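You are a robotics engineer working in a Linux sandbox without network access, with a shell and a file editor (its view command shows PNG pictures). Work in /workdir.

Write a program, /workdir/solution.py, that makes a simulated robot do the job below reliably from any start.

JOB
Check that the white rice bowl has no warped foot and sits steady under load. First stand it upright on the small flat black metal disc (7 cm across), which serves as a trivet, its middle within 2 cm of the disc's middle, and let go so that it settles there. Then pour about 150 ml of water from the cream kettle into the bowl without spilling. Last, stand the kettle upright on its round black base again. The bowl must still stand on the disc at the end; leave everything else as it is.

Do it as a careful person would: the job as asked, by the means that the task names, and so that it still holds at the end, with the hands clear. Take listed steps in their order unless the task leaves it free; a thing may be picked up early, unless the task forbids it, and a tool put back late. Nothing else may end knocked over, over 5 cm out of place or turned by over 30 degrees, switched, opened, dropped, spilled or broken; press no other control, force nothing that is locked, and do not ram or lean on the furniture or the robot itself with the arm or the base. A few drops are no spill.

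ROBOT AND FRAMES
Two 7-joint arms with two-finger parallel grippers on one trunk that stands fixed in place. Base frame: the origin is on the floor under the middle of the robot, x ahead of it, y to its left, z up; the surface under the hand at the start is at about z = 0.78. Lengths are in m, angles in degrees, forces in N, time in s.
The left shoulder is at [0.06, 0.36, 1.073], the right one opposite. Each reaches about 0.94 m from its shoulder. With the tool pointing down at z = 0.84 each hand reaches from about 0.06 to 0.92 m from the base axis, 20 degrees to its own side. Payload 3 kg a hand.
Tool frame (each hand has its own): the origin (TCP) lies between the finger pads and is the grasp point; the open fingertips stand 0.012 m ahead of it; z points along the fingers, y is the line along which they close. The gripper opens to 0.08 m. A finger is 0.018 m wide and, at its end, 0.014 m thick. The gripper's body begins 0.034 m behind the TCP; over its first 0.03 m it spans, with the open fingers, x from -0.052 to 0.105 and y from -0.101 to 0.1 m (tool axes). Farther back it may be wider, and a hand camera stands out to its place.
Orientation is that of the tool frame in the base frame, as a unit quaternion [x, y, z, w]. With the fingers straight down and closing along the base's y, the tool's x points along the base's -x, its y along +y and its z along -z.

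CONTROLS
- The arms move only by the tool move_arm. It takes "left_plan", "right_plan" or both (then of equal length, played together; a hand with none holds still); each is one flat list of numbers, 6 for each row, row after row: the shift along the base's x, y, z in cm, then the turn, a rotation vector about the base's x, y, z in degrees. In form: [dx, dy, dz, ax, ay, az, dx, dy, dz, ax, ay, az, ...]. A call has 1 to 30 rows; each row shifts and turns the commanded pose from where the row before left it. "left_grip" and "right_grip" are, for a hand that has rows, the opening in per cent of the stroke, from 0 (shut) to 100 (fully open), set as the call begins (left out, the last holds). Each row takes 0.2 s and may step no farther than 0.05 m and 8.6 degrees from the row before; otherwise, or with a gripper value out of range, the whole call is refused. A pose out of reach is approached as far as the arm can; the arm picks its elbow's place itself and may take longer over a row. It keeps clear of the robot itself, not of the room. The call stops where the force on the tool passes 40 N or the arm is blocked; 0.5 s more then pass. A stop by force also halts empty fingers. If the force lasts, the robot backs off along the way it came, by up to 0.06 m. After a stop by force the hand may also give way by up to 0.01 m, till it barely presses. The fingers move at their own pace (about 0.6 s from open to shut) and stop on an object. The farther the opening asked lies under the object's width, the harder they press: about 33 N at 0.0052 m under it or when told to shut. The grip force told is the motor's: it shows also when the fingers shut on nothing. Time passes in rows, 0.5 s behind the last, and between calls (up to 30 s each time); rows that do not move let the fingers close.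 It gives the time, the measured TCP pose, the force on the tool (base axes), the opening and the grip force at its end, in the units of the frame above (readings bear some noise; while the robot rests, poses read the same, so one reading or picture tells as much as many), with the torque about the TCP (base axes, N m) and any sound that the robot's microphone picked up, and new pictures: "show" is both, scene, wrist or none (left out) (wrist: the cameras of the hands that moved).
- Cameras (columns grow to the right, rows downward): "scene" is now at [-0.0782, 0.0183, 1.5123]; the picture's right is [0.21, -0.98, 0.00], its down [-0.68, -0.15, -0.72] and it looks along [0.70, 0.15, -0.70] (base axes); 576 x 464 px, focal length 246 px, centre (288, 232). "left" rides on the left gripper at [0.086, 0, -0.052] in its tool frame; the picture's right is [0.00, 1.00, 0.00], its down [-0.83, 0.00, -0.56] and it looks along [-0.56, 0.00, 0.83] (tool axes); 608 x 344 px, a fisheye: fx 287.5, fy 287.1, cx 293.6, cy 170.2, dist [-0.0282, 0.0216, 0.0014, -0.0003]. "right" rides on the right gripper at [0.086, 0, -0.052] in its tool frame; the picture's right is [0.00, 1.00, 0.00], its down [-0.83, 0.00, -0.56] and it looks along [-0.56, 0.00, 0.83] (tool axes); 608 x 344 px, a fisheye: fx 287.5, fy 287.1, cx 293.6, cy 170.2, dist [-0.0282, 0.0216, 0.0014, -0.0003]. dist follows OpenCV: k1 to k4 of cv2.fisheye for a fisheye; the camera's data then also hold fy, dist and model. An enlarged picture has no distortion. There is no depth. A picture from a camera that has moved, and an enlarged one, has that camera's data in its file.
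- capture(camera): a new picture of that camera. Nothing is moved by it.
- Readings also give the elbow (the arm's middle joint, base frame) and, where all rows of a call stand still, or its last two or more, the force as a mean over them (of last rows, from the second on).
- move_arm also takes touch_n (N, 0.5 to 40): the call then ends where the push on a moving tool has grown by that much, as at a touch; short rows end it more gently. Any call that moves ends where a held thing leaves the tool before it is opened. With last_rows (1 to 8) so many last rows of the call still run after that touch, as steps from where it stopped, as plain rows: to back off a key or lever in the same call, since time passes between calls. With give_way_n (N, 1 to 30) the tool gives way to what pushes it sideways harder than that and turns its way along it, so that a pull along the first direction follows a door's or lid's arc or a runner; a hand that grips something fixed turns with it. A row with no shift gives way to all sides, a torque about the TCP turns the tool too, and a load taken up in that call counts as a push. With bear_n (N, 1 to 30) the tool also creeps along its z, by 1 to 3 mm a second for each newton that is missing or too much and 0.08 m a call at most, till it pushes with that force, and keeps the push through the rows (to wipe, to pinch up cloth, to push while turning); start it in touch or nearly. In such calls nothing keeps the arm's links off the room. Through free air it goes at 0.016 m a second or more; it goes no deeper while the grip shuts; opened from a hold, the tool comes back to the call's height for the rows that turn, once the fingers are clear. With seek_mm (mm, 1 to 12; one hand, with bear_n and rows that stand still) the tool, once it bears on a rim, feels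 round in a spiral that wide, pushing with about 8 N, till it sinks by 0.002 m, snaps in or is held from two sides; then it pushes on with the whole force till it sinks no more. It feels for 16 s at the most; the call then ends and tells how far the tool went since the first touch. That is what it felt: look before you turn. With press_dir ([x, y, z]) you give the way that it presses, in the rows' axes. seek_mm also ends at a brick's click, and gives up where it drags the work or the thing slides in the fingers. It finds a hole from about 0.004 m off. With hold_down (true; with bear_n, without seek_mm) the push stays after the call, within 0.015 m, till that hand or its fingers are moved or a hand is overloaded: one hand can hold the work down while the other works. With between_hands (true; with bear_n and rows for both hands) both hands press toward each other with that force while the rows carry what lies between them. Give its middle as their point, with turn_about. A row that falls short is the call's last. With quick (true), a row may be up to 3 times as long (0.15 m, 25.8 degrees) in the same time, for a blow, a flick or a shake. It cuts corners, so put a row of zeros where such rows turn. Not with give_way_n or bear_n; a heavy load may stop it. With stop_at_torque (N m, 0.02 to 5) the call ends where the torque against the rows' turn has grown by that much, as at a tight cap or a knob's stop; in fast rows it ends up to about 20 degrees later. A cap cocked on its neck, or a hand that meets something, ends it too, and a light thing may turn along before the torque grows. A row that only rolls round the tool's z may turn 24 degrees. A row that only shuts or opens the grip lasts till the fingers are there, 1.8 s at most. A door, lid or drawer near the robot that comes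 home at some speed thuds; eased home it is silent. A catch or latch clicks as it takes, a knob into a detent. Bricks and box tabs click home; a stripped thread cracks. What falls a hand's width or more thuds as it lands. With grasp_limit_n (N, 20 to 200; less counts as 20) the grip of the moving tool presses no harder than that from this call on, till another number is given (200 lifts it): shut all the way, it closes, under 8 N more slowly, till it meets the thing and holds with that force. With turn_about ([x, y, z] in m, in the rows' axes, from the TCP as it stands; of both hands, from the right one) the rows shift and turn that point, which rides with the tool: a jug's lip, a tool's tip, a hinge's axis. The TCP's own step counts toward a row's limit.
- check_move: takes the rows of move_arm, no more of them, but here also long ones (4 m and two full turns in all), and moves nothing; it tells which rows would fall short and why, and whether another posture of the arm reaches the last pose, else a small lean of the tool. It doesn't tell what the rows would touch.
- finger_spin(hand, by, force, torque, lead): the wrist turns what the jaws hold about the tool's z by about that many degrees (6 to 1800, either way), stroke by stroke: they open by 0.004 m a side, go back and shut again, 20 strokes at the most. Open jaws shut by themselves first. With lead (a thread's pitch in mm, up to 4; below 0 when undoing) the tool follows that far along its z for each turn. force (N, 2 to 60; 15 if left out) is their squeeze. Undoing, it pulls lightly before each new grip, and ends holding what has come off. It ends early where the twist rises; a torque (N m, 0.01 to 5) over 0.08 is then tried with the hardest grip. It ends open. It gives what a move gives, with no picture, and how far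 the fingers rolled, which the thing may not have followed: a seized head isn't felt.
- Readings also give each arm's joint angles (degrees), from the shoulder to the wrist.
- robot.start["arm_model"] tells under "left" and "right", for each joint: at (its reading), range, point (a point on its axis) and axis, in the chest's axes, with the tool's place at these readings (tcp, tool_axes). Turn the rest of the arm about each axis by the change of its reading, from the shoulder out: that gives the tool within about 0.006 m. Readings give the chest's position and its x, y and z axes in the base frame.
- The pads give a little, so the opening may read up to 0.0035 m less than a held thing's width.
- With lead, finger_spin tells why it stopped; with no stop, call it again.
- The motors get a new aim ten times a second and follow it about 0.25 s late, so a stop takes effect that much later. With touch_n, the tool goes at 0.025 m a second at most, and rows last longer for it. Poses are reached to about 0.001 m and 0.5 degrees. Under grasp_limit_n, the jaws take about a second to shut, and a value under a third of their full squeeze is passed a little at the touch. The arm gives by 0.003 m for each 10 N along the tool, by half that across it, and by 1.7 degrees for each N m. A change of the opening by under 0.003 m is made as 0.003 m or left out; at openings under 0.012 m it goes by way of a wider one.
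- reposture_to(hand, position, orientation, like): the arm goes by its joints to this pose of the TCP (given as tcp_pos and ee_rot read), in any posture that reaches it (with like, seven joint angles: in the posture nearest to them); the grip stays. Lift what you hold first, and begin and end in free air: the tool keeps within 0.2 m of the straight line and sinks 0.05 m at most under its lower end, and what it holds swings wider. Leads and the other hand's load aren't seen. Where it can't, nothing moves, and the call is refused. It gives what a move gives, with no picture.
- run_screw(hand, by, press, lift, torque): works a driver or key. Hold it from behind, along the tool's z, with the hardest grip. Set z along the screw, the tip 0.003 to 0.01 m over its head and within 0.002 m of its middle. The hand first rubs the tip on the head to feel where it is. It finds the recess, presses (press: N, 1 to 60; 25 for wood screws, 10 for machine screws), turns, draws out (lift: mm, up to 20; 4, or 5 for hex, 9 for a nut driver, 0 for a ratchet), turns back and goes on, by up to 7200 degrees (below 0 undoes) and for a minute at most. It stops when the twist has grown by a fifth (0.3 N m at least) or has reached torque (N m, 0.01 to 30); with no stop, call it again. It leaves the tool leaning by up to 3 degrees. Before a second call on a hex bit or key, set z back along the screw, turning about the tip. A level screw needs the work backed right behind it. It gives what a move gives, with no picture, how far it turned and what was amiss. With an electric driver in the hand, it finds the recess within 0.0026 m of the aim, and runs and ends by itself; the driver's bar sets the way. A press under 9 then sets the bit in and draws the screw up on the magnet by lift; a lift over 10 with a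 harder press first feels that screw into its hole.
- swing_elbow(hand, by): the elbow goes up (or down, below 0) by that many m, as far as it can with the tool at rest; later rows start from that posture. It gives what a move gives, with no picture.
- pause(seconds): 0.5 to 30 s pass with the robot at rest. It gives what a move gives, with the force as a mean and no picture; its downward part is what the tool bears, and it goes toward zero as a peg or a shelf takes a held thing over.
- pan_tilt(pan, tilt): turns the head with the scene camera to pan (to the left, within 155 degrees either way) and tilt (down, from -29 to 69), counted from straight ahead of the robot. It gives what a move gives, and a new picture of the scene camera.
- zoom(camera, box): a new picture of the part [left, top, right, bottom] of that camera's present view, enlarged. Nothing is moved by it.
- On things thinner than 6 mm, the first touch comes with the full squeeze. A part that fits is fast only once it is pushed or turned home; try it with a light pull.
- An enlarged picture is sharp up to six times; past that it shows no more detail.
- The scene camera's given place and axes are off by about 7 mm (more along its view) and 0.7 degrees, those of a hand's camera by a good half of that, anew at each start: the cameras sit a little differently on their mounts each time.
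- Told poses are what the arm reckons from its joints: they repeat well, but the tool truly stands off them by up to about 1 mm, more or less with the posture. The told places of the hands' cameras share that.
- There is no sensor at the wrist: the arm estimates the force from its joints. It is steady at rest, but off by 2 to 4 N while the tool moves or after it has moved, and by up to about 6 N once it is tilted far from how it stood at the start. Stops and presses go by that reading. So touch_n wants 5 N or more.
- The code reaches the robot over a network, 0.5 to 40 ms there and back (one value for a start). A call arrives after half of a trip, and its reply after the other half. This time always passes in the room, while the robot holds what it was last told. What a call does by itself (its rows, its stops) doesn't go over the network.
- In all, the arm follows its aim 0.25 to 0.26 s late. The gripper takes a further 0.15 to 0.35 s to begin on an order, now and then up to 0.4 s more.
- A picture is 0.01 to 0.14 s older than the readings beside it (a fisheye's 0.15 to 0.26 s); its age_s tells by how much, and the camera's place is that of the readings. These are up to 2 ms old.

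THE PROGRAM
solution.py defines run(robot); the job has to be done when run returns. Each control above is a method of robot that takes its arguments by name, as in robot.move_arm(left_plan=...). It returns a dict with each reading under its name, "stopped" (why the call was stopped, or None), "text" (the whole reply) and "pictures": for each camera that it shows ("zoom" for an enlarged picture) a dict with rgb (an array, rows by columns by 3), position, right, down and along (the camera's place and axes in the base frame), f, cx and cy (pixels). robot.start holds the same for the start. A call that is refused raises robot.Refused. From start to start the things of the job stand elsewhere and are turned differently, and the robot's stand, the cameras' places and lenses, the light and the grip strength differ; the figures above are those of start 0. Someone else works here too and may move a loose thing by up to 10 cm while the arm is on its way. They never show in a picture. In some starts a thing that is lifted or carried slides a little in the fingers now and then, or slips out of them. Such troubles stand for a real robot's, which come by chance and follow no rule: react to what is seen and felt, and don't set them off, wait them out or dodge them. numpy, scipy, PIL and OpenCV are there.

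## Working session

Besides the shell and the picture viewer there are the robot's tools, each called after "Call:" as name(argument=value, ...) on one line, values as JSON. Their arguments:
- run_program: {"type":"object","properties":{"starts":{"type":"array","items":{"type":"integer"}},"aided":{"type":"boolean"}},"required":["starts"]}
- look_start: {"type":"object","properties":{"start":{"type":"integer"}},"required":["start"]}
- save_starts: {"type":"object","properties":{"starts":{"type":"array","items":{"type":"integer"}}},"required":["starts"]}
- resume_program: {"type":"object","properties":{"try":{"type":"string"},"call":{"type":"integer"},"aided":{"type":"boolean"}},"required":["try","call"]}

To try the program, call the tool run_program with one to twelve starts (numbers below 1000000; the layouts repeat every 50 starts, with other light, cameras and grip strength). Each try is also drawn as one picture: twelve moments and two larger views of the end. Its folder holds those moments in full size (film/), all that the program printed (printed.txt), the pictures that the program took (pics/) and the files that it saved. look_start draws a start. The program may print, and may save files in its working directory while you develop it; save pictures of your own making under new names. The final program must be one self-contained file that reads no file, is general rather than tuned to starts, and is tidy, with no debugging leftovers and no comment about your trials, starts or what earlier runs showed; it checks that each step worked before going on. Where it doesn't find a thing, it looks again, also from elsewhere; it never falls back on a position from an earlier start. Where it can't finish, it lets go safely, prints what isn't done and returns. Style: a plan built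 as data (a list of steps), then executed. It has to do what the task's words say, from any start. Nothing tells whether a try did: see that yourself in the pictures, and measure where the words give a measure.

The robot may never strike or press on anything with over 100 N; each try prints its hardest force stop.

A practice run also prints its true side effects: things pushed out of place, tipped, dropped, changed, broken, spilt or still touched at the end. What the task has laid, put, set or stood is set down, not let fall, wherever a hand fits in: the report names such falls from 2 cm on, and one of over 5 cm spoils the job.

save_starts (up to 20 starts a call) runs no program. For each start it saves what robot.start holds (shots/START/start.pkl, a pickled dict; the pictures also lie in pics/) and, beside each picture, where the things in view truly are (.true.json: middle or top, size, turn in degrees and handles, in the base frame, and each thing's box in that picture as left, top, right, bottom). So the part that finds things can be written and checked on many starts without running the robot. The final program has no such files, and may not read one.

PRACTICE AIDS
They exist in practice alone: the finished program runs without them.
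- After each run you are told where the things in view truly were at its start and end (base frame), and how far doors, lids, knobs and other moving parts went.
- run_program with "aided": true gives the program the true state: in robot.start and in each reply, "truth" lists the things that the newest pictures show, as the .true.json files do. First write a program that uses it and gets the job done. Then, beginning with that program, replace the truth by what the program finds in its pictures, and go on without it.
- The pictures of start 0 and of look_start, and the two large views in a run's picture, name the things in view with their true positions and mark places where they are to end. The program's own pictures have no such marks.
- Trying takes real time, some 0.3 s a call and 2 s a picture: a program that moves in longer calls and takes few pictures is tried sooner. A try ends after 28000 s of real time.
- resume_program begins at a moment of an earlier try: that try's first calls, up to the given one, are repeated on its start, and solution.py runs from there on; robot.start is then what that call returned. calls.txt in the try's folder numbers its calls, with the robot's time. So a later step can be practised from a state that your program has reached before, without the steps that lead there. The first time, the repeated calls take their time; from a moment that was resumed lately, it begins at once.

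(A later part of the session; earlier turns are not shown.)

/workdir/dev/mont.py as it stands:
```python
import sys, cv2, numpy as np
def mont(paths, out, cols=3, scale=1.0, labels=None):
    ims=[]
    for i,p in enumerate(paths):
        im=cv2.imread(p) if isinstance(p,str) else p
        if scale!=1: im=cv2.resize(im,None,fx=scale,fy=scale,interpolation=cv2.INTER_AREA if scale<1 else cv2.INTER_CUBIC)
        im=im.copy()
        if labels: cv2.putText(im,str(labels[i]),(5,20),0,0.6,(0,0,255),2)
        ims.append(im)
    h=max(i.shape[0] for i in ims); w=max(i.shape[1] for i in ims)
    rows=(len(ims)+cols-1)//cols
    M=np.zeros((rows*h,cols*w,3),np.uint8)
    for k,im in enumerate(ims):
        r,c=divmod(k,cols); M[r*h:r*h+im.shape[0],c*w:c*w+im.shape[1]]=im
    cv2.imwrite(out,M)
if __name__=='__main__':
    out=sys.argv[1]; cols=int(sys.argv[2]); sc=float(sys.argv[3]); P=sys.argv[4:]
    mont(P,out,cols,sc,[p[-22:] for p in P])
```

Call:
run_program(starts=[624,627,628,629,631,632,634,637,638,639,640,641])

```text
start 624: the program ran to its end; ended at 255 s after 149 calls; force stops 0; side effects: none; picture: runs/072_start624/film.png
truly, at the start (base frame, m): rice bowl middle [0.617, 0.254, 0.812], turned 131.0 degrees; burner cap middle [0.332, 0.318, 0.788], turned -19.0 degrees; kettle middle [0.79, -0.044, 0.894], turned -90.0 degrees; kettle lid middle [0.791, -0.016, 0.995], turned to -0.0 degrees (shut 0.0, open 82.0); kettle switch middle [0.693, -0.068, 0.818], turned to -0.0 degrees (shut 0.0, open 14.0); microwave power dial middle [0.59, 0.597, 0.974], turned to 180.0 degrees (shut 0.0, open 180.0); sponge middle [0.53, -0.25, 0.795]; urn lid middle [0.691, -0.51, 1.187], turned -90.0 degrees; kettle base middle [0.79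, -0.013, 0.791], turned -90.0 degrees; microwave timer dial middle [0.59, 0.597, 0.877], turned to -0.0 degrees (shut 0.0, open 300.0)
truly, at the end (base frame, m): rice bowl middle [0.337, 0.322, 0.828], turned 142.0 degrees; burner cap middle [0.332, 0.318, 0.788], turned -19.0 degrees; kettle middle [0.759, -0.023, 0.894], turned -161.0 degrees; urn lid middle [0.691, -0.51, 1.187], turned -90.0 degrees; urn tap lever middle [0.535, -0.51, 0.953], turned to 0.0 degrees (shut 0.0, open 60.0); microwave power dial middle [0.59, 0.597, 0.974], turned to 180.0 degrees (shut 0.0, open 180.0)
truly, parts that move: kettle lid turns from 0 (shut) to 82 (open) degrees: -0 at the start, -0 to -0 on the way, -0 at the end; kettle switch turns from 0 (shut) to 14 (open) degrees: -0 at the start, -0 to -0 on the way, 0 at the end; microwave power dial turns from 0 (shut) to 180 (open) degrees: 180 at the start, 180 to 180 on the way, 180 at the end; microwave timer dial turns from 0 (shut) to 300 (open) degrees: -0 at the start, -0 to -0 on the way, -0 at the end; urn tap lever turns from 0 (shut) to 60 (open) degrees: 0 at the start, 0 to 0 on the way, 0 at the end; urn heat dial turns from 180 (shut) to 0 (open) degrees: 180 at the start, 180 to 180 on the way, 180 at the end
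Done: the bowl stands on the disc with about 153 ml, the kettle on its base.

start 627: the program ran to its end; ended at 412 s after 233 calls; force stops 0; side effects: none; picture: runs/072_start627/film.png
truly, at the start (base frame, m): rice bowl middle [0.493, 0.231, 0.812], turned -63.0 degrees; burner cap middle [0.462, 0.415, 0.788], turned 170.0 degrees; kettle middle [0.79, -0.172, 0.894], turned -90.0 degrees; kettle lid middle [0.791, -0.144, 0.995], turned to -0.0 degrees (shut 0.0, open 82.0); microwave power dial middle [0.59, 0.597, 0.974], turned to 180.0 degrees (shut 0.0, open 180.0); kettle switch middle [0.693, -0.196, 0.818], turned to -0.0 degrees (shut 0.0, open 14.0); urn lid middle [0.691, -0.51, 1.187], turned -90.0 degrees; microwave timer dial middle [0.59, 0.597, 0.877], turned to -0.0 degrees (shut 0.0, open 300.0); sponge middle [0.53, -0.25, 0.795]; mug middle [0.713, 0.343, 0.828], turned -80.0 degrees; urn tap lever middle [0.535, -0.51, 0.953], turned to 0.0 degrees (shut 0.0, open 60.0); kettle base middle [0.79, -0.141, 0.791], turned -90.0 degrees; urn heat dial middle [0.582, -0.45, 0.831], turned to 180.0 degrees (shut 180.0, open 0.0); urn middle [0.665, -0.51, 0.975], turned -90.0 degrees
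truly, at the end (base frame, m): rice bowl middle [0.464, 0.419, 0.828], turned -42.0 degrees; burner cap middle [0.462, 0.415, 0.788], turned 170.0 degrees; kettle middle [0.777, -0.114, 0.894], turned 128.0 degrees; urn lid middle [0.691, -0.51, 1.187], turned -90.0 degrees; urn tap lever middle [0.535, -0.51, 0.953], turned to 0.0 degrees (shut 0.0, open 60.0); microwave power dial middle [0.59, 0.597, 0.974], turned to 180.0 degrees (shut 0.0, open 180.0)
truly, parts that move: kettle lid turns from 0 (shut) to 82 (open) degrees: -0 at the start, -0 to 2.2 on the way, -0 at the end; microwave power dial turns from 0 (shut) to 180 (open) degrees: 180 at the start, 180 to 180 on the way, 180 at the end; kettle switch turns from 0 (shut) to 14 (open) degrees: -0 at the start, -0 to -0 on the way, 0 at the end; microwave timer dial turns from 0 (shut) to 300 (open) degrees: -0 at the start, -0 to -0 on the way, -0 at the end; urn tap lever turns from 0 (shut) to 60 (open) degrees: 0 at the start, 0 to 0 on the way, 0 at the end; urn heat dial turns from 180 (shut) to 0 (open) degrees: 180 at the start, 180 to 180 on the way, 180 at the end; lunch box lid turns from 0 (shut) to 105 (open) degrees: -0 at the start, -0 to -0 on the way, -0 at the end; tea table left drawer slides from 0 (shut) to 320 (open) mm: -0 at the start, -0 to -0 on the way, -0 at the end
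Could not pick up the bowl: the bowl is not where it should be.
Done: the bowl stands on the disc with about 145 ml, the kettle on its base.

start 628: the program ran to its end; ended at 344 s after 197 calls; force stops 0; side effects: none; picture: runs/072_start628/film.png
truly, at the start (base frame, m): rice bowl middle [0.592, 0.143, 0.812], turned -30.0 degrees; burner cap middle [0.373, 0.376, 0.788], turned 177.0 degrees; kettle middle [0.79, -0.203, 0.894], turned -90.0 degrees; kettle lid middle [0.791, -0.175, 0.995], turned to -0.0 degrees (shut 0.0, open 82.0); kettle switch middle [0.693, -0.227, 0.818], turned to -0.0 degrees (shut 0.0, open 14.0); kettle base middle [0.79, -0.172, 0.791], turned -90.0 degrees; sponge middle [0.53, -0.3, 0.795]; microwave power dial middle [0.59, 0.547, 0.974], turned to 180.0 degrees (shut 0.0, open 180.0); mug middle [0.713, 0.312, 0.828], turned -80.0 degrees; urn lid middle [0.691, -0.56, 1.187], turned -90.0 degrees; mug middle [0.851, 0.061, 0.828], turned -86.0 degrees; microwave timer dial middle [0.59, 0.547, 0.877], turned to -0.0 degrees (shut 0.0, open 300.0)
truly, at the end (base frame, m): rice bowl middle [0.378, 0.383, 0.828], turned -41.0 degrees; burner cap middle [0.373, 0.376, 0.788], turned 177.0 degrees; kettle middle [0.762, -0.167, 0.894], turned 165.0 degrees; urn lid middle [0.691, -0.56, 1.187], turned -90.0 degrees; urn tap lever middle [0.535, -0.56, 0.953], turned to 0.0 degrees (shut 0.0, open 60.0); microwave power dial middle [0.59, 0.547, 0.974], turned to 180.0 degrees (shut 0.0, open 180.0)
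truly, parts that move: kettle lid turns from 0 (shut) to 82 (open) degrees: -0 at the start, -0 to 1.4 on the way, -0 at the end; kettle switch turns from 0 (shut) to 14 (open) degrees: -0 at the start, -0 to -0 on the way, 0 at the end; microwave power dial turns from 0 (shut) to 180 (open) degrees: 180 at the start, 180 to 180 on the way, 180 at the end; microwave timer dial turns from 0 (shut) to 300 (open) degrees: -0 at the start, -0 to -0 on the way, -0 at the end; urn tap lever turns from 0 (shut) to 60 (open) degrees: 0 at the start, 0 to 0 on the way, 0 at the end; lunch box lid turns from 0 (shut) to 105 (open) degrees: -0 at the start, -0 to -0 on the way, -0 at the end; tea table left drawer slides from 0 (shut) to 320 (open) mm: -0 at the start, -0 to -0 on the way, -0 at the end; urn heat dial turns from 180 (shut) to 0 (open) degrees: 180 at the start, 180 to 180 on the way, 180 at the end
Could not pick up the bowl: the bowl is not where it should be.
Done: the bowl stands on the disc with about 148 ml, the kettle on its base.

start 629: the program ran to its end; ended at 315 s after 183 calls; force stops 0; side effects: none; picture: runs/072_start629/film.png
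truly, at the start (base frame, m): rice bowl middle [0.684, 0.088, 0.812], turned -152.0 degrees; burner cap middle [0.481, 0.176, 0.788], turned 133.0 degrees; kettle middle [0.84, -0.212, 0.894], turned -90.0 degrees; microwave power dial middle [0.64, 0.547, 0.974], turned to 180.0 degrees (shut 0.0, open 180.0); sponge middle [0.58, -0.3, 0.795]; kettle lid middle [0.841, -0.184, 0.995], turned to -0.0 degrees (shut 0.0, open 82.0); urn tap lever middle [0.585, -0.56, 0.953], turned to 0.0 degrees (shut 0.0, open 60.0); microwave timer dial middle [0.64, 0.547, 0.877], turned to -0.0 degrees (shut 0.0, open 300.0); kettle switch middle [0.743, -0.236, 0.818], turned to -0.0 degrees (shut 0.0, open 14.0); mug middle [0.763, 0.303, 0.828], turned -80.0 degrees; urn heat dial middle [0.632, -0.5, 0.831], turned to 180.0 degrees (shut 180.0, open 0.0)
truly, at the end (base frame, m): rice bowl middle [0.481, 0.172, 0.828], turned -124.0 degrees; burner cap middle [0.481, 0.176, 0.788], turned 133.0 degrees; kettle middle [0.824, -0.156, 0.894], turned 123.0 degrees; urn tap lever middle [0.585, -0.56, 0.953], turned to 0.0 degrees (shut 0.0, open 60.0); urn lid middle [0.741, -0.56, 1.187], turned -90.0 degrees; microwave power dial middle [0.64, 0.547, 0.974], turned to 180.0 degrees (shut 0.0, open 180.0)
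truly, parts that move: microwave power dial turns from 0 (shut) to 180 (open) degrees: 180 at the start, 180 to 180 on the way, 180 at the end; kettle lid turns from 0 (shut) to 82 (open) degrees: -0 at the start, -0 to 2 on the way, -0 at the end; urn tap lever turns from 0 (shut) to 60 (open) degrees: 0 at the start, 0 to 0 on the way, 0 at the end; microwave timer dial turns from 0 (shut) to 300 (open) degrees: -0 at the start, -0 to -0 on the way, -0 at the end; kettle switch turns from 0 (shut) to 14 (open) degrees: -0 at the start, -0 to -0 on the way, 0 at the end; urn heat dial turns from 180 (shut) to 0 (open) degrees: 180 at the start, 180 to 180 on the way, 180 at the end; lunch box lid turns from 0 (shut) to 105 (open) degrees: -0 at the start, -0 to -0 on the way, -0 at the end
Done: the bowl stands on the disc with about 157 ml, the kettle on its base.

start 631: the program ran to its end; ended at 274 s after 155 calls; force stops 0; side effects: none; picture: runs/072_start631/film.png
truly, at the start (base frame, m): rice bowl middle [0.666, 0.1, 0.812], turned 76.0 degrees; burner cap middle [0.43, 0.343, 0.788], turned -26.0 degrees; kettle middle [0.79, -0.146, 0.894], turned -90.0 degrees; kettle lid middle [0.791, -0.118, 0.995], turned to -0.0 degrees (shut 0.0, open 82.0); microwave power dial middle [0.59, 0.497, 0.974], turned to 180.0 degrees (shut 0.0, open 180.0); kettle switch middle [0.693, -0.17, 0.818], turned to -0.0 degrees (shut 0.0, open 14.0); microwave timer dial middle [0.59, 0.497, 0.877], turned to -0.0 degrees (shut 0.0, open 300.0); mug middle [0.713, 0.369, 0.828], turned -80.0 degrees; kettle base middle [0.79, -0.115, 0.791], turned -90.0 degrees; sponge middle [0.53, -0.35, 0.795]; mug middle [0.846, 0.244, 0.828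], turned -103.0 degrees; mug middle [0.849, 0.368, 0.828], turned -92.0 degrees; mug middle [0.851, 0.118, 0.828], turned -86.0 degrees
truly, at the end (base frame, m): rice bowl middle [0.434, 0.343, 0.828], turned 43.0 degrees; burner cap middle [0.43, 0.343, 0.788], turned -26.0 degrees; kettle middle [0.759, -0.119, 0.894], turned -171.0 degrees; urn lid middle [0.691, -0.61, 1.187], turned -90.0 degrees; urn tap lever middle [0.535, -0.61, 0.953], turned to 0.0 degrees (shut 0.0, open 60.0); microwave power dial middle [0.59, 0.497, 0.974], turned to 180.0 degrees (shut 0.0, open 180.0)
truly, parts that move: kettle lid turns from 0 (shut) to 82 (open) degrees: -0 at the start, -0 to -0 on the way, -0 at the end; microwave power dial turns from 0 (shut) to 180 (open) degrees: 180 at the start, 180 to 180 on the way, 180 at the end; kettle switch turns from 0 (shut) to 14 (open) degrees: -0 at the start, -0 to -0 on the way, 0 at the end; microwave timer dial turns from 0 (shut) to 300 (open) degrees: -0 at the start, -0 to -0 on the way, -0 at the end; urn tap lever turns from 0 (shut) to 60 (open) degrees: 0 at the start, 0 to 0 on the way, 0 at the end; lunch box lid turns from 0 (shut) to 105 (open) degrees: -0 at the start, -0 to -0 on the way, -0 at the end; tea table left drawer slides from 0 (shut) to 320 (open) mm: -0 at the start, -0 to -0 on the way, -0 at the end; microwave door turns from 0 (shut) to 100 (open) degrees: 0 at the start, 0 to 0 on the way, 0 at the end
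Done: the bowl stands on the disc with about 147 ml, the kettle on its base.

start 632: the program ran to its end; ended at 316 s after 200 calls; force stops 0; side effects: none; picture: runs/072_start632/film.png
truly, at the start (base frame, m): rice bowl middle [0.552, 0.025, 0.812], turned -123.0 degrees; burner cap middle [0.352, 0.311, 0.788], turned 147.0 degrees; kettle middle [0.695, -0.223, 0.894], turned -90.0 degrees; kettle lid middle [0.696, -0.195, 0.995], turned to -0.0 degrees (shut 0.0, open 82.0); mug middle [0.618, 0.292, 0.828], turned -80.0 degrees; mug middle [0.751, 0.167, 0.828], turned -103.0 degrees; kettle switch middle [0.598, -0.247, 0.818], turned to -0.0 degrees (shut 0.0, open 14.0); microwave power dial middle [0.59, 0.497, 0.974], turned to 180.0 degrees (shut 0.0, open 180.0); mug middle [0.754, 0.291, 0.828], turned -92.0 degrees; urn lid middle [0.691, -0.61, 1.187], turned -90.0 degrees; sponge middle [0.53, -0.35, 0.795]; mug middle [0.756, 0.041, 0.828], turned -86.0 degrees; urn tap lever middle [0.535, -0.61, 0.953], turned to 0.0 degrees (shut 0.0, open 60.0); kettle base middle [0.695, -0.192, 0.791], turned -90.0 degrees; microwave timer dial middle [0.59, 0.497, 0.877], turned to -0.0 degrees (shut 0.0, open 300.0); urn heat dial middle [0.582, -0.55, 0.831], turned to 180.0 degrees (shut 180.0, open 0.0)
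truly, at the end (base frame, m): rice bowl middle [0.354, 0.314, 0.828], turned -64.0 degrees; burner cap middle [0.352, 0.311, 0.788], turned 147.0 degrees; kettle middle [0.665, -0.184, 0.894], turned 166.0 degrees; urn lid middle [0.691, -0.61, 1.187], turned -90.0 degrees; urn tap lever middle [0.535, -0.61, 0.953], turned to 0.0 degrees (shut 0.0, open 60.0); microwave power dial middle [0.59, 0.497, 0.974], turned to 180.0 degrees (shut 0.0, open 180.0)
truly, parts that move: kettle lid turns from 0 (shut) to 82 (open) degrees: -0 at the start, -0 to -0 on the way, -0 at the end; kettle switch turns from 0 (shut) to 14 (open) degrees: -0 at the start, -0 to -0 on the way, 0 at the end; microwave power dial turns from 0 (shut) to 180 (open) degrees: 180 at the start, 180 to 180 on the way, 180 at the end; urn tap lever turns from 0 (shut) to 60 (open) degrees: 0 at the start, 0 to 0 on the way, 0 at the end; microwave timer dial turns from 0 (shut) to 300 (open) degrees: -0 at the start, -0 to -0 on the way, -0 at the end; urn heat dial turns from 180 (shut) to 0 (open) degrees: 180 at the start, 180 to 180 on the way, 180 at the end; lunch box lid turns from 0 (shut) to 105 (open) degrees: -0 at the start, -0 to -0 on the way, -0 at the end; tea table left drawer slides from 0 (shut) to 320 (open) mm: -0 at the start, -0 to -0 on the way, -0 at the end
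Done: the bowl stands on the disc with about 151 ml, the kettle on its base.

start 634: the program ran to its end; ended at 331 s after 212 calls; force stops 0; side effects: none; picture: runs/072_start634/film.png
truly, at the start (base frame, m): rice bowl middle [0.608, 0.113, 0.812], turned -102.0 degrees; burner cap middle [0.485, 0.384, 0.788], turned 1.0 degrees; kettle middle [0.719, -0.173, 0.894], turned -90.0 degrees; kettle lid middle [0.72, -0.145, 0.995], turned to -0.0 degrees (shut 0.0, open 82.0); kettle switch middle [0.622, -0.197, 0.818], turned to -0.0 degrees (shut 0.0, open 14.0); sponge middle [0.53, -0.3, 0.795]; mug middle [0.642, 0.342, 0.828], turned -80.0 degrees; urn lid middle [0.691, -0.56, 1.187], turned -90.0 degrees; kettle base middle [0.719, -0.142, 0.791], turned -90.0 degrees; microwave power dial middle [0.59, 0.547, 0.974], turned to 180.0 degrees (shut 0.0, open 180.0); urn tap lever middle [0.535, -0.56, 0.953], turned to 0.0 degrees (shut 0.0, open 60.0); urn heat dial middle [0.582, -0.5, 0.831], turned to 180.0 degrees (shut 180.0, open 0.0); mug middle [0.775, 0.217, 0.828], turned -103.0 degrees; urn middle [0.665, -0.56, 0.975], turned -90.0 degrees; microwave timer dial middle [0.59, 0.547, 0.877], turned to -0.0 degrees (shut 0.0, open 300.0); mug middle [0.778, 0.341, 0.828], turned -92.0 degrees
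truly, at the end (base frame, m): rice bowl middle [0.488, 0.386, 0.828], turned -64.0 degrees; burner cap middle [0.485, 0.384, 0.788], turned 1.0 degrees; kettle middle [0.69, -0.134, 0.894], turned 166.0 degrees; urn lid middle [0.691, -0.56, 1.187], turned -90.0 degrees; urn tap lever middle [0.535, -0.56, 0.953], turned to 0.0 degrees (shut 0.0, open 60.0); microwave power dial middle [0.59, 0.547, 0.974], turned to 180.0 degrees (shut 0.0, open 180.0)
truly, parts that move: kettle lid turns from 0 (shut) to 82 (open) degrees: -0 at the start, -0 to -0 on the way, -0 at the end; kettle switch turns from 0 (shut) to 14 (open) degrees: -0 at the start, -0 to -0 on the way, 0 at the end; microwave power dial turns from 0 (shut) to 180 (open) degrees: 180 at the start, 180 to 180 on the way, 180 at the end; urn tap lever turns from 0 (shut) to 60 (open) degrees: 0 at the start, 0 to 0 on the way, 0 at the end; urn heat dial turns from 180 (shut) to 0 (open) degrees: 180 at the start, 180 to 180 on the way, 180 at the end; microwave timer dial turns from 0 (shut) to 300 (open) degrees: -0 at the start, -0 to -0 on the way, -0 at the end; lunch box lid turns from 0 (shut) to 105 (open) degrees: -0 at the start, -0 to -0 on the way, -0 at the end; tea table left drawer slides from 0 (shut) to 320 (open) mm: -0 at the start, -0 to -0 on the way, -0 at the end
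Could not pick up the bowl: the bowl is not where it should be.
Done: the bowl stands on the disc with about 139 ml, the kettle on its base.

start 637: the program ran to its end; ended at 314 s after 190 calls; force stops 0; side effects: none; picture: runs/072_start637/film.png
truly, at the start (base frame, m): rice bowl middle [0.547, 0.105, 0.812], turned 90.0 degrees; burner cap middle [0.321, -0.119, 0.788], turned 28.0 degrees; kettle middle [0.79, -0.28, 0.894], turned -90.0 degrees; urn lid middle [0.691, -0.56, 1.187], turned -90.0 degrees; urn tap lever middle [0.535, -0.56, 0.953], turned to 0.0 degrees (shut 0.0, open 60.0); kettle lid middle [0.791, -0.252, 0.995], turned to -0.0 degrees (shut 0.0, open 82.0); mug middle [0.713, 0.235, 0.828], turned -80.0 degrees; sponge middle [0.53, -0.3, 0.795]; urn heat dial middle [0.582, -0.5, 0.831], turned to 180.0 degrees (shut 180.0, open 0.0); kettle switch middle [0.693, -0.304, 0.818], turned to -0.0 degrees (shut 0.0, open 14.0); microwave power dial middle [0.59, 0.547, 0.974], turned to 180.0 degrees (shut 0.0, open 180.0); urn middle [0.665, -0.56, 0.975], turned -90.0 degrees; mug middle [0.849, 0.234, 0.828], turned -92.0 degrees; mug middle [0.846, 0.11, 0.828], turned -103.0 degrees; microwave timer dial middle [0.59, 0.547, 0.877], turned to -0.0 degrees (shut 0.0, open 300.0); mug middle [0.851, -0.016, 0.828], turned -86.0 degrees
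truly, at the end (base frame, m): rice bowl middle [0.328, -0.124, 0.828], turned 32.0 degrees; burner cap middle [0.321, -0.119, 0.788], turned 28.0 degrees; kettle middle [0.77, -0.226, 0.894], turned 135.0 degrees; urn lid middle [0.691, -0.56, 1.187], turned -90.0 degrees; urn tap lever middle [0.535, -0.56, 0.953], turned to 0.0 degrees (shut 0.0, open 60.0); microwave power dial middle [0.59, 0.547, 0.974], turned to 180.0 degrees (shut 0.0, open 180.0)
truly, parts that move: urn tap lever turns from 0 (shut) to 60 (open) degrees: 0 at the start, 0 to 0 on the way, 0 at the end; kettle lid turns from 0 (shut) to 82 (open) degrees: -0 at the start, -0 to 2.4 on the way, -0 at the end; urn heat dial turns from 180 (shut) to 0 (open) degrees: 180 at the start, 180 to 180 on the way, 180 at the end; kettle switch turns from 0 (shut) to 14 (open) degrees: -0 at the start, -0 to -0 on the way, 0 at the end; microwave power dial turns from 0 (shut) to 180 (open) degrees: 180 at the start, 180 to 180 on the way, 180 at the end; microwave timer dial turns from 0 (shut) to 300 (open) degrees: -0 at the start, -0 to -0 on the way, -0 at the end
Done: the bowl stands on the disc with about 148 ml, the kettle on its base.

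start 638: the program ran to its end; ended at 347 s after 244 calls; force stops 0; side effects: none; picture: runs/072_start638/film.png
truly, at the start (base frame, m): rice bowl middle [0.426, 0.221, 0.812], turned -61.0 degrees; burner cap middle [0.373, 0.049, 0.788], turned -93.0 degrees; kettle middle [0.722, -0.173, 0.894], turned -90.0 degrees; kettle lid middle [0.723, -0.145, 0.995], turned to -0.0 degrees (shut 0.0, open 82.0); microwave power dial middle [0.59, 0.547, 0.974], turned to 180.0 degrees (shut 0.0, open 180.0); kettle switch middle [0.625, -0.197, 0.818], turned to -0.0 degrees (shut 0.0, open 14.0); kettle base middle [0.722, -0.142, 0.791], turned -90.0 degrees; mug middle [0.645, 0.342, 0.828], turned -80.0 degrees; microwave timer dial middle [0.59, 0.547, 0.877], turned to -0.0 degrees (shut 0.0, open 300.0); sponge middle [0.53, -0.3, 0.795]; urn lid middle [0.691, -0.56, 1.187], turned -90.0 degrees; mug middle [0.781, 0.341, 0.828], turned -92.0 degrees; mug middle [0.778, 0.217, 0.828], turned -103.0 degrees; urn tap lever middle [0.535, -0.56, 0.953], turned to 0.0 degrees (shut 0.0, open 60.0); urn heat dial middle [0.582, -0.5, 0.831], turned to 180.0 degrees (shut 180.0, open 0.0); mug middle [0.783, 0.091, 0.828], turned -86.0 degrees
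truly, at the end (base frame, m): rice bowl middle [0.374, 0.047, 0.828], turned -87.0 degrees; burner cap middle [0.373, 0.049, 0.788], turned -93.0 degrees; kettle middle [0.706, -0.119, 0.894], turned 127.0 degrees; urn lid middle [0.691, -0.56, 1.187], turned -90.0 degrees; urn tap lever middle [0.535, -0.56, 0.953], turned to 0.0 degrees (shut 0.0, open 60.0); microwave power dial middle [0.59, 0.547, 0.974], turned to 180.0 degrees (shut 0.0, open 180.0)
truly, parts that move: kettle lid turns from 0 (shut) to 82 (open) degrees: -0 at the start, -0 to 1.6 on the way, -0 at the end; microwave power dial turns from 0 (shut) to 180 (open) degrees: 180 at the start, 180 to 180 on the way, 180 at the end; kettle switch turns from 0 (shut) to 14 (open) degrees: -0 at the start, -0 to -0 on the way, 0 at the end; microwave timer dial turns from 0 (shut) to 300 (open) degrees: -0 at the start, -0 to -0 on the way, -0 at the end; urn tap lever turns from 0 (shut) to 60 (open) degrees: 0 at the start, 0 to 0 on the way, 0 at the end; urn heat dial turns from 180 (shut) to 0 (open) degrees: 180 at the start, 180 to 180 on the way, 180 at the end
Done: the bowl stands on the disc with about 159 ml, the kettle on its base.

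start 639: the program ran to its end; ended at 314 s after 188 calls; force stops 0; side effects: none; picture: runs/072_start639/film.png
truly, at the start (base frame, m): rice bowl middle [0.682, 0.033, 0.812], turned 170.0 degrees; burner cap middle [0.439, 0.163, 0.788], turned 18.0 degrees; kettle middle [0.79, -0.261, 0.894], turned -90.0 degrees; kettle lid middle [0.791, -0.233, 0.995], turned to -0.0 degrees (shut 0.0, open 82.0); sponge middle [0.53, -0.3, 0.795]; kettle switch middle [0.693, -0.285, 0.818], turned to -0.0 degrees (shut 0.0, open 14.0); urn tap lever middle [0.535, -0.56, 0.953], turned to 0.0 degrees (shut 0.0, open 60.0); urn lid middle [0.691, -0.56, 1.187], turned -90.0 degrees; mug middle [0.713, 0.254, 0.828], turned -80.0 degrees; urn heat dial middle [0.582, -0.5, 0.831], turned to 180.0 degrees (shut 180.0, open 0.0); microwave power dial middle [0.59, 0.547, 0.974], turned to 180.0 degrees (shut 0.0, open 180.0); kettle base middle [0.79, -0.23, 0.791], turned -90.0 degrees; urn middle [0.665, -0.56, 0.975], turned -90.0 degrees; microwave timer dial middle [0.59, 0.547, 0.877], turned to -0.0 degrees (shut 0.0, open 300.0)
truly, at the end (base frame, m): rice bowl middle [0.441, 0.158, 0.828], turned -156.0 degrees; burner cap middle [0.439, 0.163, 0.788], turned 18.0 degrees; kettle middle [0.773, -0.204, 0.894], turned 123.0 degrees; urn lid middle [0.691, -0.56, 1.187], turned -90.0 degrees; urn tap lever middle [0.535, -0.56, 0.953], turned to 0.0 degrees (shut 0.0, open 60.0); microwave power dial middle [0.59, 0.547, 0.974], turned to 180.0 degrees (shut 0.0, open 180.0)
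truly, parts that move: kettle lid turns from 0 (shut) to 82 (open) degrees: -0 at the start, -0 to 2 on the way, -0 at the end; kettle switch turns from 0 (shut) to 14 (open) degrees: -0 at the start, -0 to -0 on the way, 0 at the end; urn tap lever turns from 0 (shut) to 60 (open) degrees: 0 at the start, 0 to 0 on the way, 0 at the end; urn heat dial turns from 180 (shut) to 0 (open) degrees: 180 at the start, 180 to 180 on the way, 180 at the end; microwave power dial turns from 0 (shut) to 180 (open) degrees: 180 at the start, 180 to 180 on the way, 180 at the end; microwave timer dial turns from 0 (shut) to 300 (open) degrees: -0 at the start, -0 to -0 on the way, -0 at the end; tea table right drawer slides from 0 (shut) to 320 (open) mm: 0 at the start, 0 to 0 on the way, 0 at the end
Done: the bowl stands on the disc with about 140 ml, the kettle on its base.

start 640: the program ran to its end; ended at 311 s after 179 calls; force stops 0; side effects: none; picture: runs/072_start640/film.png
truly, at the start (base frame, m): rice bowl middle [0.748, 0.047, 0.812], turned -173.0 degrees; burner cap middle [0.4, 0.177, 0.788], turned 66.0 degrees; kettle middle [0.84, -0.202, 0.894], turned -90.0 degrees; sponge middle [0.58, -0.3, 0.795]; mug middle [0.763, 0.313, 0.828], turned -80.0 degrees; microwave power dial middle [0.64, 0.547, 0.974], turned to 180.0 degrees (shut 0.0, open 180.0); urn tap lever middle [0.585, -0.56, 0.953], turned to 0.0 degrees (shut 0.0, open 60.0); kettle switch middle [0.743, -0.226, 0.818], turned to -0.0 degrees (shut 0.0, open 14.0); kettle lid middle [0.841, -0.174, 0.995], turned to -0.0 degrees (shut 0.0, open 82.0); microwave timer dial middle [0.64, 0.547, 0.877], turned to -0.0 degrees (shut 0.0, open 300.0); urn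 heat dial middle [0.632, -0.5, 0.831], turned to 180.0 degrees (shut 180.0, open 0.0); mug middle [0.896, 0.188, 0.828], turned -103.0 degrees; mug middle [0.899, 0.312, 0.828], turned -92.0 degrees; mug middle [0.901, 0.062, 0.828], turned -86.0 degrees
truly, at the end (base frame, m): rice bowl middle [0.404, 0.175, 0.828], turned -116.0 degrees; burner cap middle [0.4, 0.177, 0.788], turned 66.0 degrees; kettle middle [0.812, -0.163, 0.894], turned 167.0 degrees; urn tap lever middle [0.585, -0.56, 0.953], turned to 0.0 degrees (shut 0.0, open 60.0); urn lid middle [0.741, -0.56, 1.187], turned -90.0 degrees; microwave power dial middle [0.64, 0.547, 0.974], turned to 180.0 degrees (shut 0.0, open 180.0)
truly, parts that move: microwave power dial turns from 0 (shut) to 180 (open) degrees: 180 at the start, 180 to 180 on the way, 180 at the end; urn tap lever turns from 0 (shut) to 60 (open) degrees: 0 at the start, 0 to 0 on the way, 0 at the end; kettle switch turns from 0 (shut) to 14 (open) degrees: -0 at the start, -0 to -0 on the way, 0 at the end; kettle lid turns from 0 (shut) to 82 (open) degrees: -0 at the start, -0 to 2.1 on the way, -0 at the end; microwave timer dial turns from 0 (shut) to 300 (open) degrees: -0 at the start, -0 to -0 on the way, -0 at the end; urn heat dial turns from 180 (shut) to 0 (open) degrees: 180 at the start, 180 to 180 on the way, 180 at the end
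Done: the bowl stands on the disc with about 140 ml, the kettle on its base.

start 641: the program ran to its end; ended at 277 s after 167 calls; force stops 0; side effects: none; picture: runs/072_start641/film.png
truly, at the start (base frame, m): rice bowl middle [0.585, 0.225, 0.812], turned -93.0 degrees; burner cap middle [0.413, 0.312, 0.788], turned 71.0 degrees; kettle middle [0.79, -0.083, 0.894], turned -90.0 degrees; kettle lid middle [0.791, -0.055, 0.995], turned to -0.0 degrees (shut 0.0, open 82.0); microwave power dial middle [0.59, 0.547, 0.974], turned to 180.0 degrees (shut 0.0, open 180.0); microwave timer dial middle [0.59, 0.547, 0.877], turned to -0.0 degrees (shut 0.0, open 300.0); kettle switch middle [0.693, -0.107, 0.818], turned to -0.0 degrees (shut 0.0, open 14.0); urn lid middle [0.691, -0.56, 1.187], turned -90.0 degrees; mug middle [0.713, 0.432, 0.828], turned -80.0 degrees; sponge middle [0.53, -0.3, 0.795]; kettle base middle [0.79, -0.052, 0.791], turned -90.0 degrees
truly, at the end (base frame, m): rice bowl middle [0.42, 0.315, 0.828], turned -74.0 degrees; burner cap middle [0.413, 0.312, 0.788], turned 71.0 degrees; kettle middle [0.76, -0.061, 0.894], turned -160.0 degrees; urn lid middle [0.691, -0.56, 1.187], turned -90.0 degrees; urn tap lever middle [0.535, -0.56, 0.953], turned to 0.0 degrees (shut 0.0, open 60.0); microwave power dial middle [0.59, 0.547, 0.974], turned to 180.0 degrees (shut 0.0, open 180.0)
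truly, parts that move: kettle lid turns from 0 (shut) to 82 (open) degrees: -0 at the start, -0 to -0 on the way, -0 at the end; microwave power dial turns from 0 (shut) to 180 (open) degrees: 180 at the start, 180 to 180 on the way, 180 at the end; microwave timer dial turns from 0 (shut) to 300 (open) degrees: -0 at the start, -0 to -0 on the way, -0 at the end; kettle switch turns from 0 (shut) to 14 (open) degrees: -0 at the start, -0 to -0 on the way, 0 at the end; urn tap lever turns from 0 (shut) to 60 (open) degrees: 0 at the start, 0 to 0 on the way, 0 at the end; urn heat dial turns from 180 (shut) to 0 (open) degrees: 180 at the start, 180 to 180 on the way, 180 at the end
Could not pick up the bowl: the bowl is not where it should be.
Done: the bowl stands on the disc with about 147 ml, the kettle on its base.
```

```bash
cd /workdir && python - <<'EOF'
import cv2,glob,numpy as np,sys
sys.path.insert(0,'dev')
from mont import mont
ims=[];lab=[]
for d in sorted(glob.glob('runs/070_*')+glob.glob('runs/072_*')):
    Z=sorted(glob.glob(d+'/pics/*_zoom.png'))[-2:]
    a,b=[cv2.imread(z) for z in Z]
    def sq(im,w,h):
        H,W=im.shape[:2]; s=h/H; im=cv2.resize(im,(int(W*s),h),interpolation=cv2.INTER_AREA); x=(im.shape[1]-w)//2
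        return im[:,x:x+w] if x>=0 else cv2.resize(im,(w,h))
    ims.append(np.hstack([sq(a,200,190),sq(b,180,190)])); lab.append(d[-3:])
mont(ims,'/tmp/m.png',4,1.0,lab)
EOF
```

```text
(no output)
```

View /tmp/m.png

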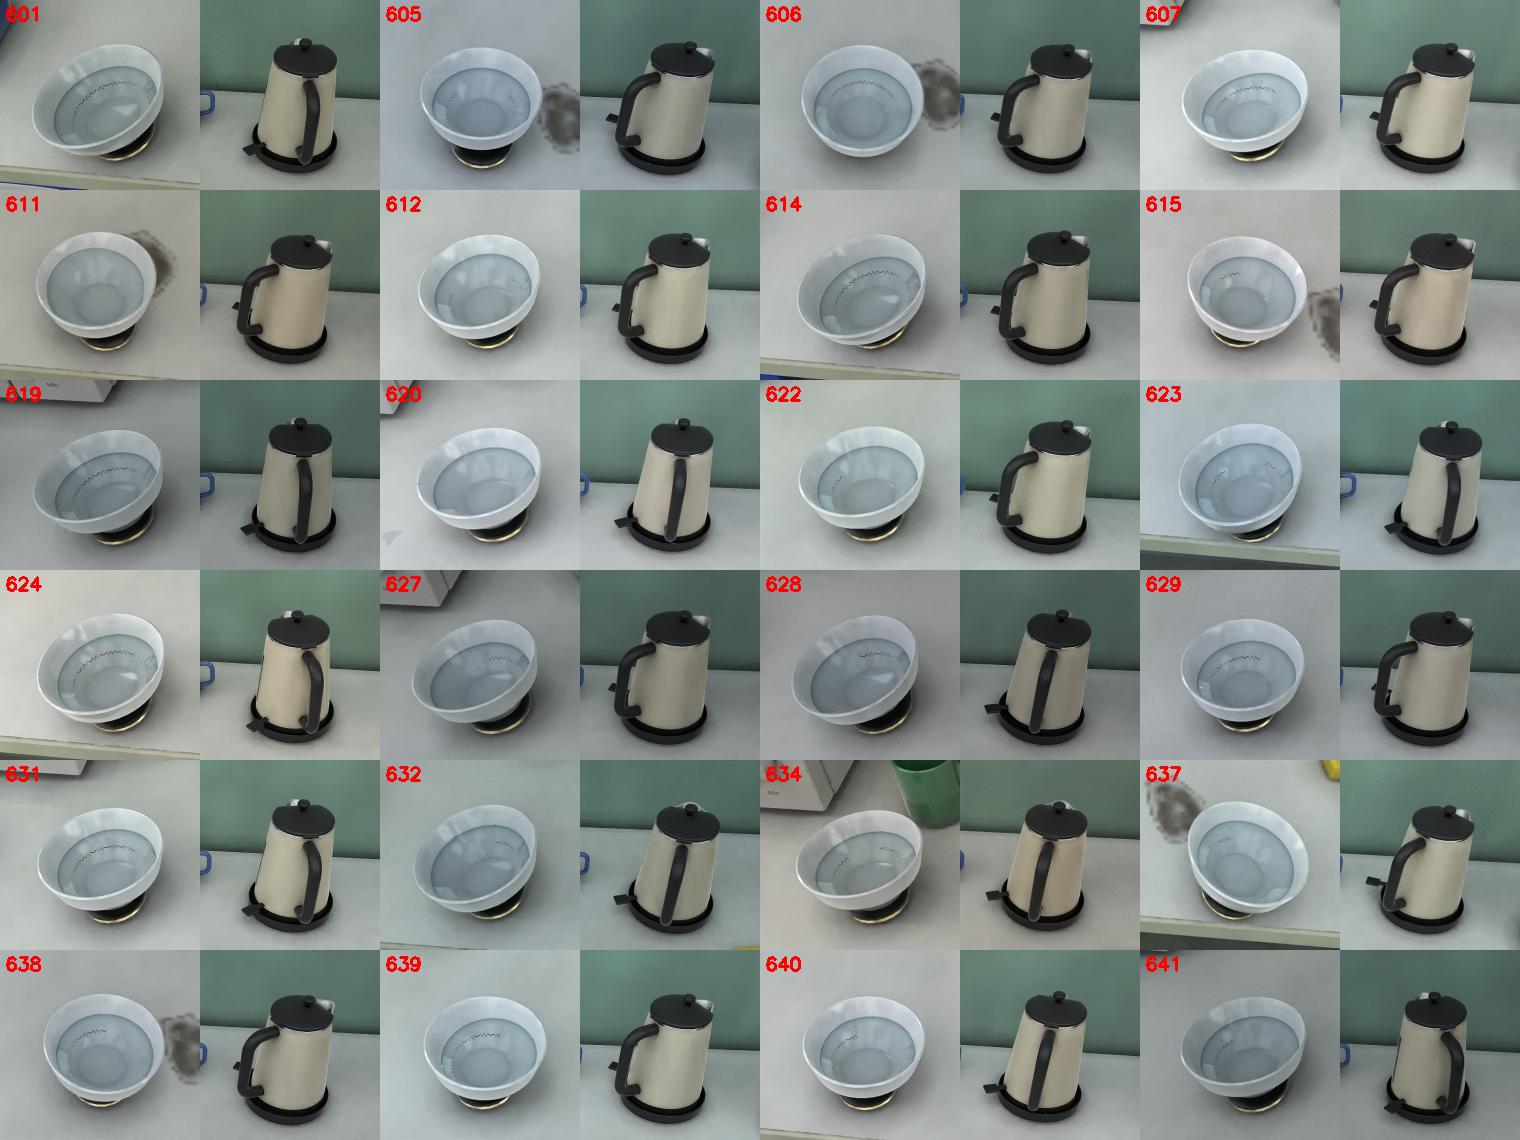

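```bash
cd /workdir && ls runs/070_start620/pics | grep -E "zoom.png" | head -8 | tr '\n' ' '; python - <<'EOF'
import cv2,glob,numpy as np,sys
sys.path.insert(0,'dev')
from mont import mont
Z=sorted(glob.glob('runs/070_start620/pics/*_zoom.png'))
S=[Z[1],Z[4],Z[-2]]
mont([cv2.resize(cv2.imread(z),(400,320),interpolation=cv2.INTER_AREA) for z in S],'/tmp/m.png',3,1.0,[z[-12:] for z in S])
EOF
md5sum solution.py
```

```text
005_zoom.png 006_zoom.png 007_zoom.png 044_zoom.png 046_zoom.png 047_zoom.png 094_zoom.png 095_zoom.png d14d4a270345512d7b2d7d947fa519e8  solution.py
```

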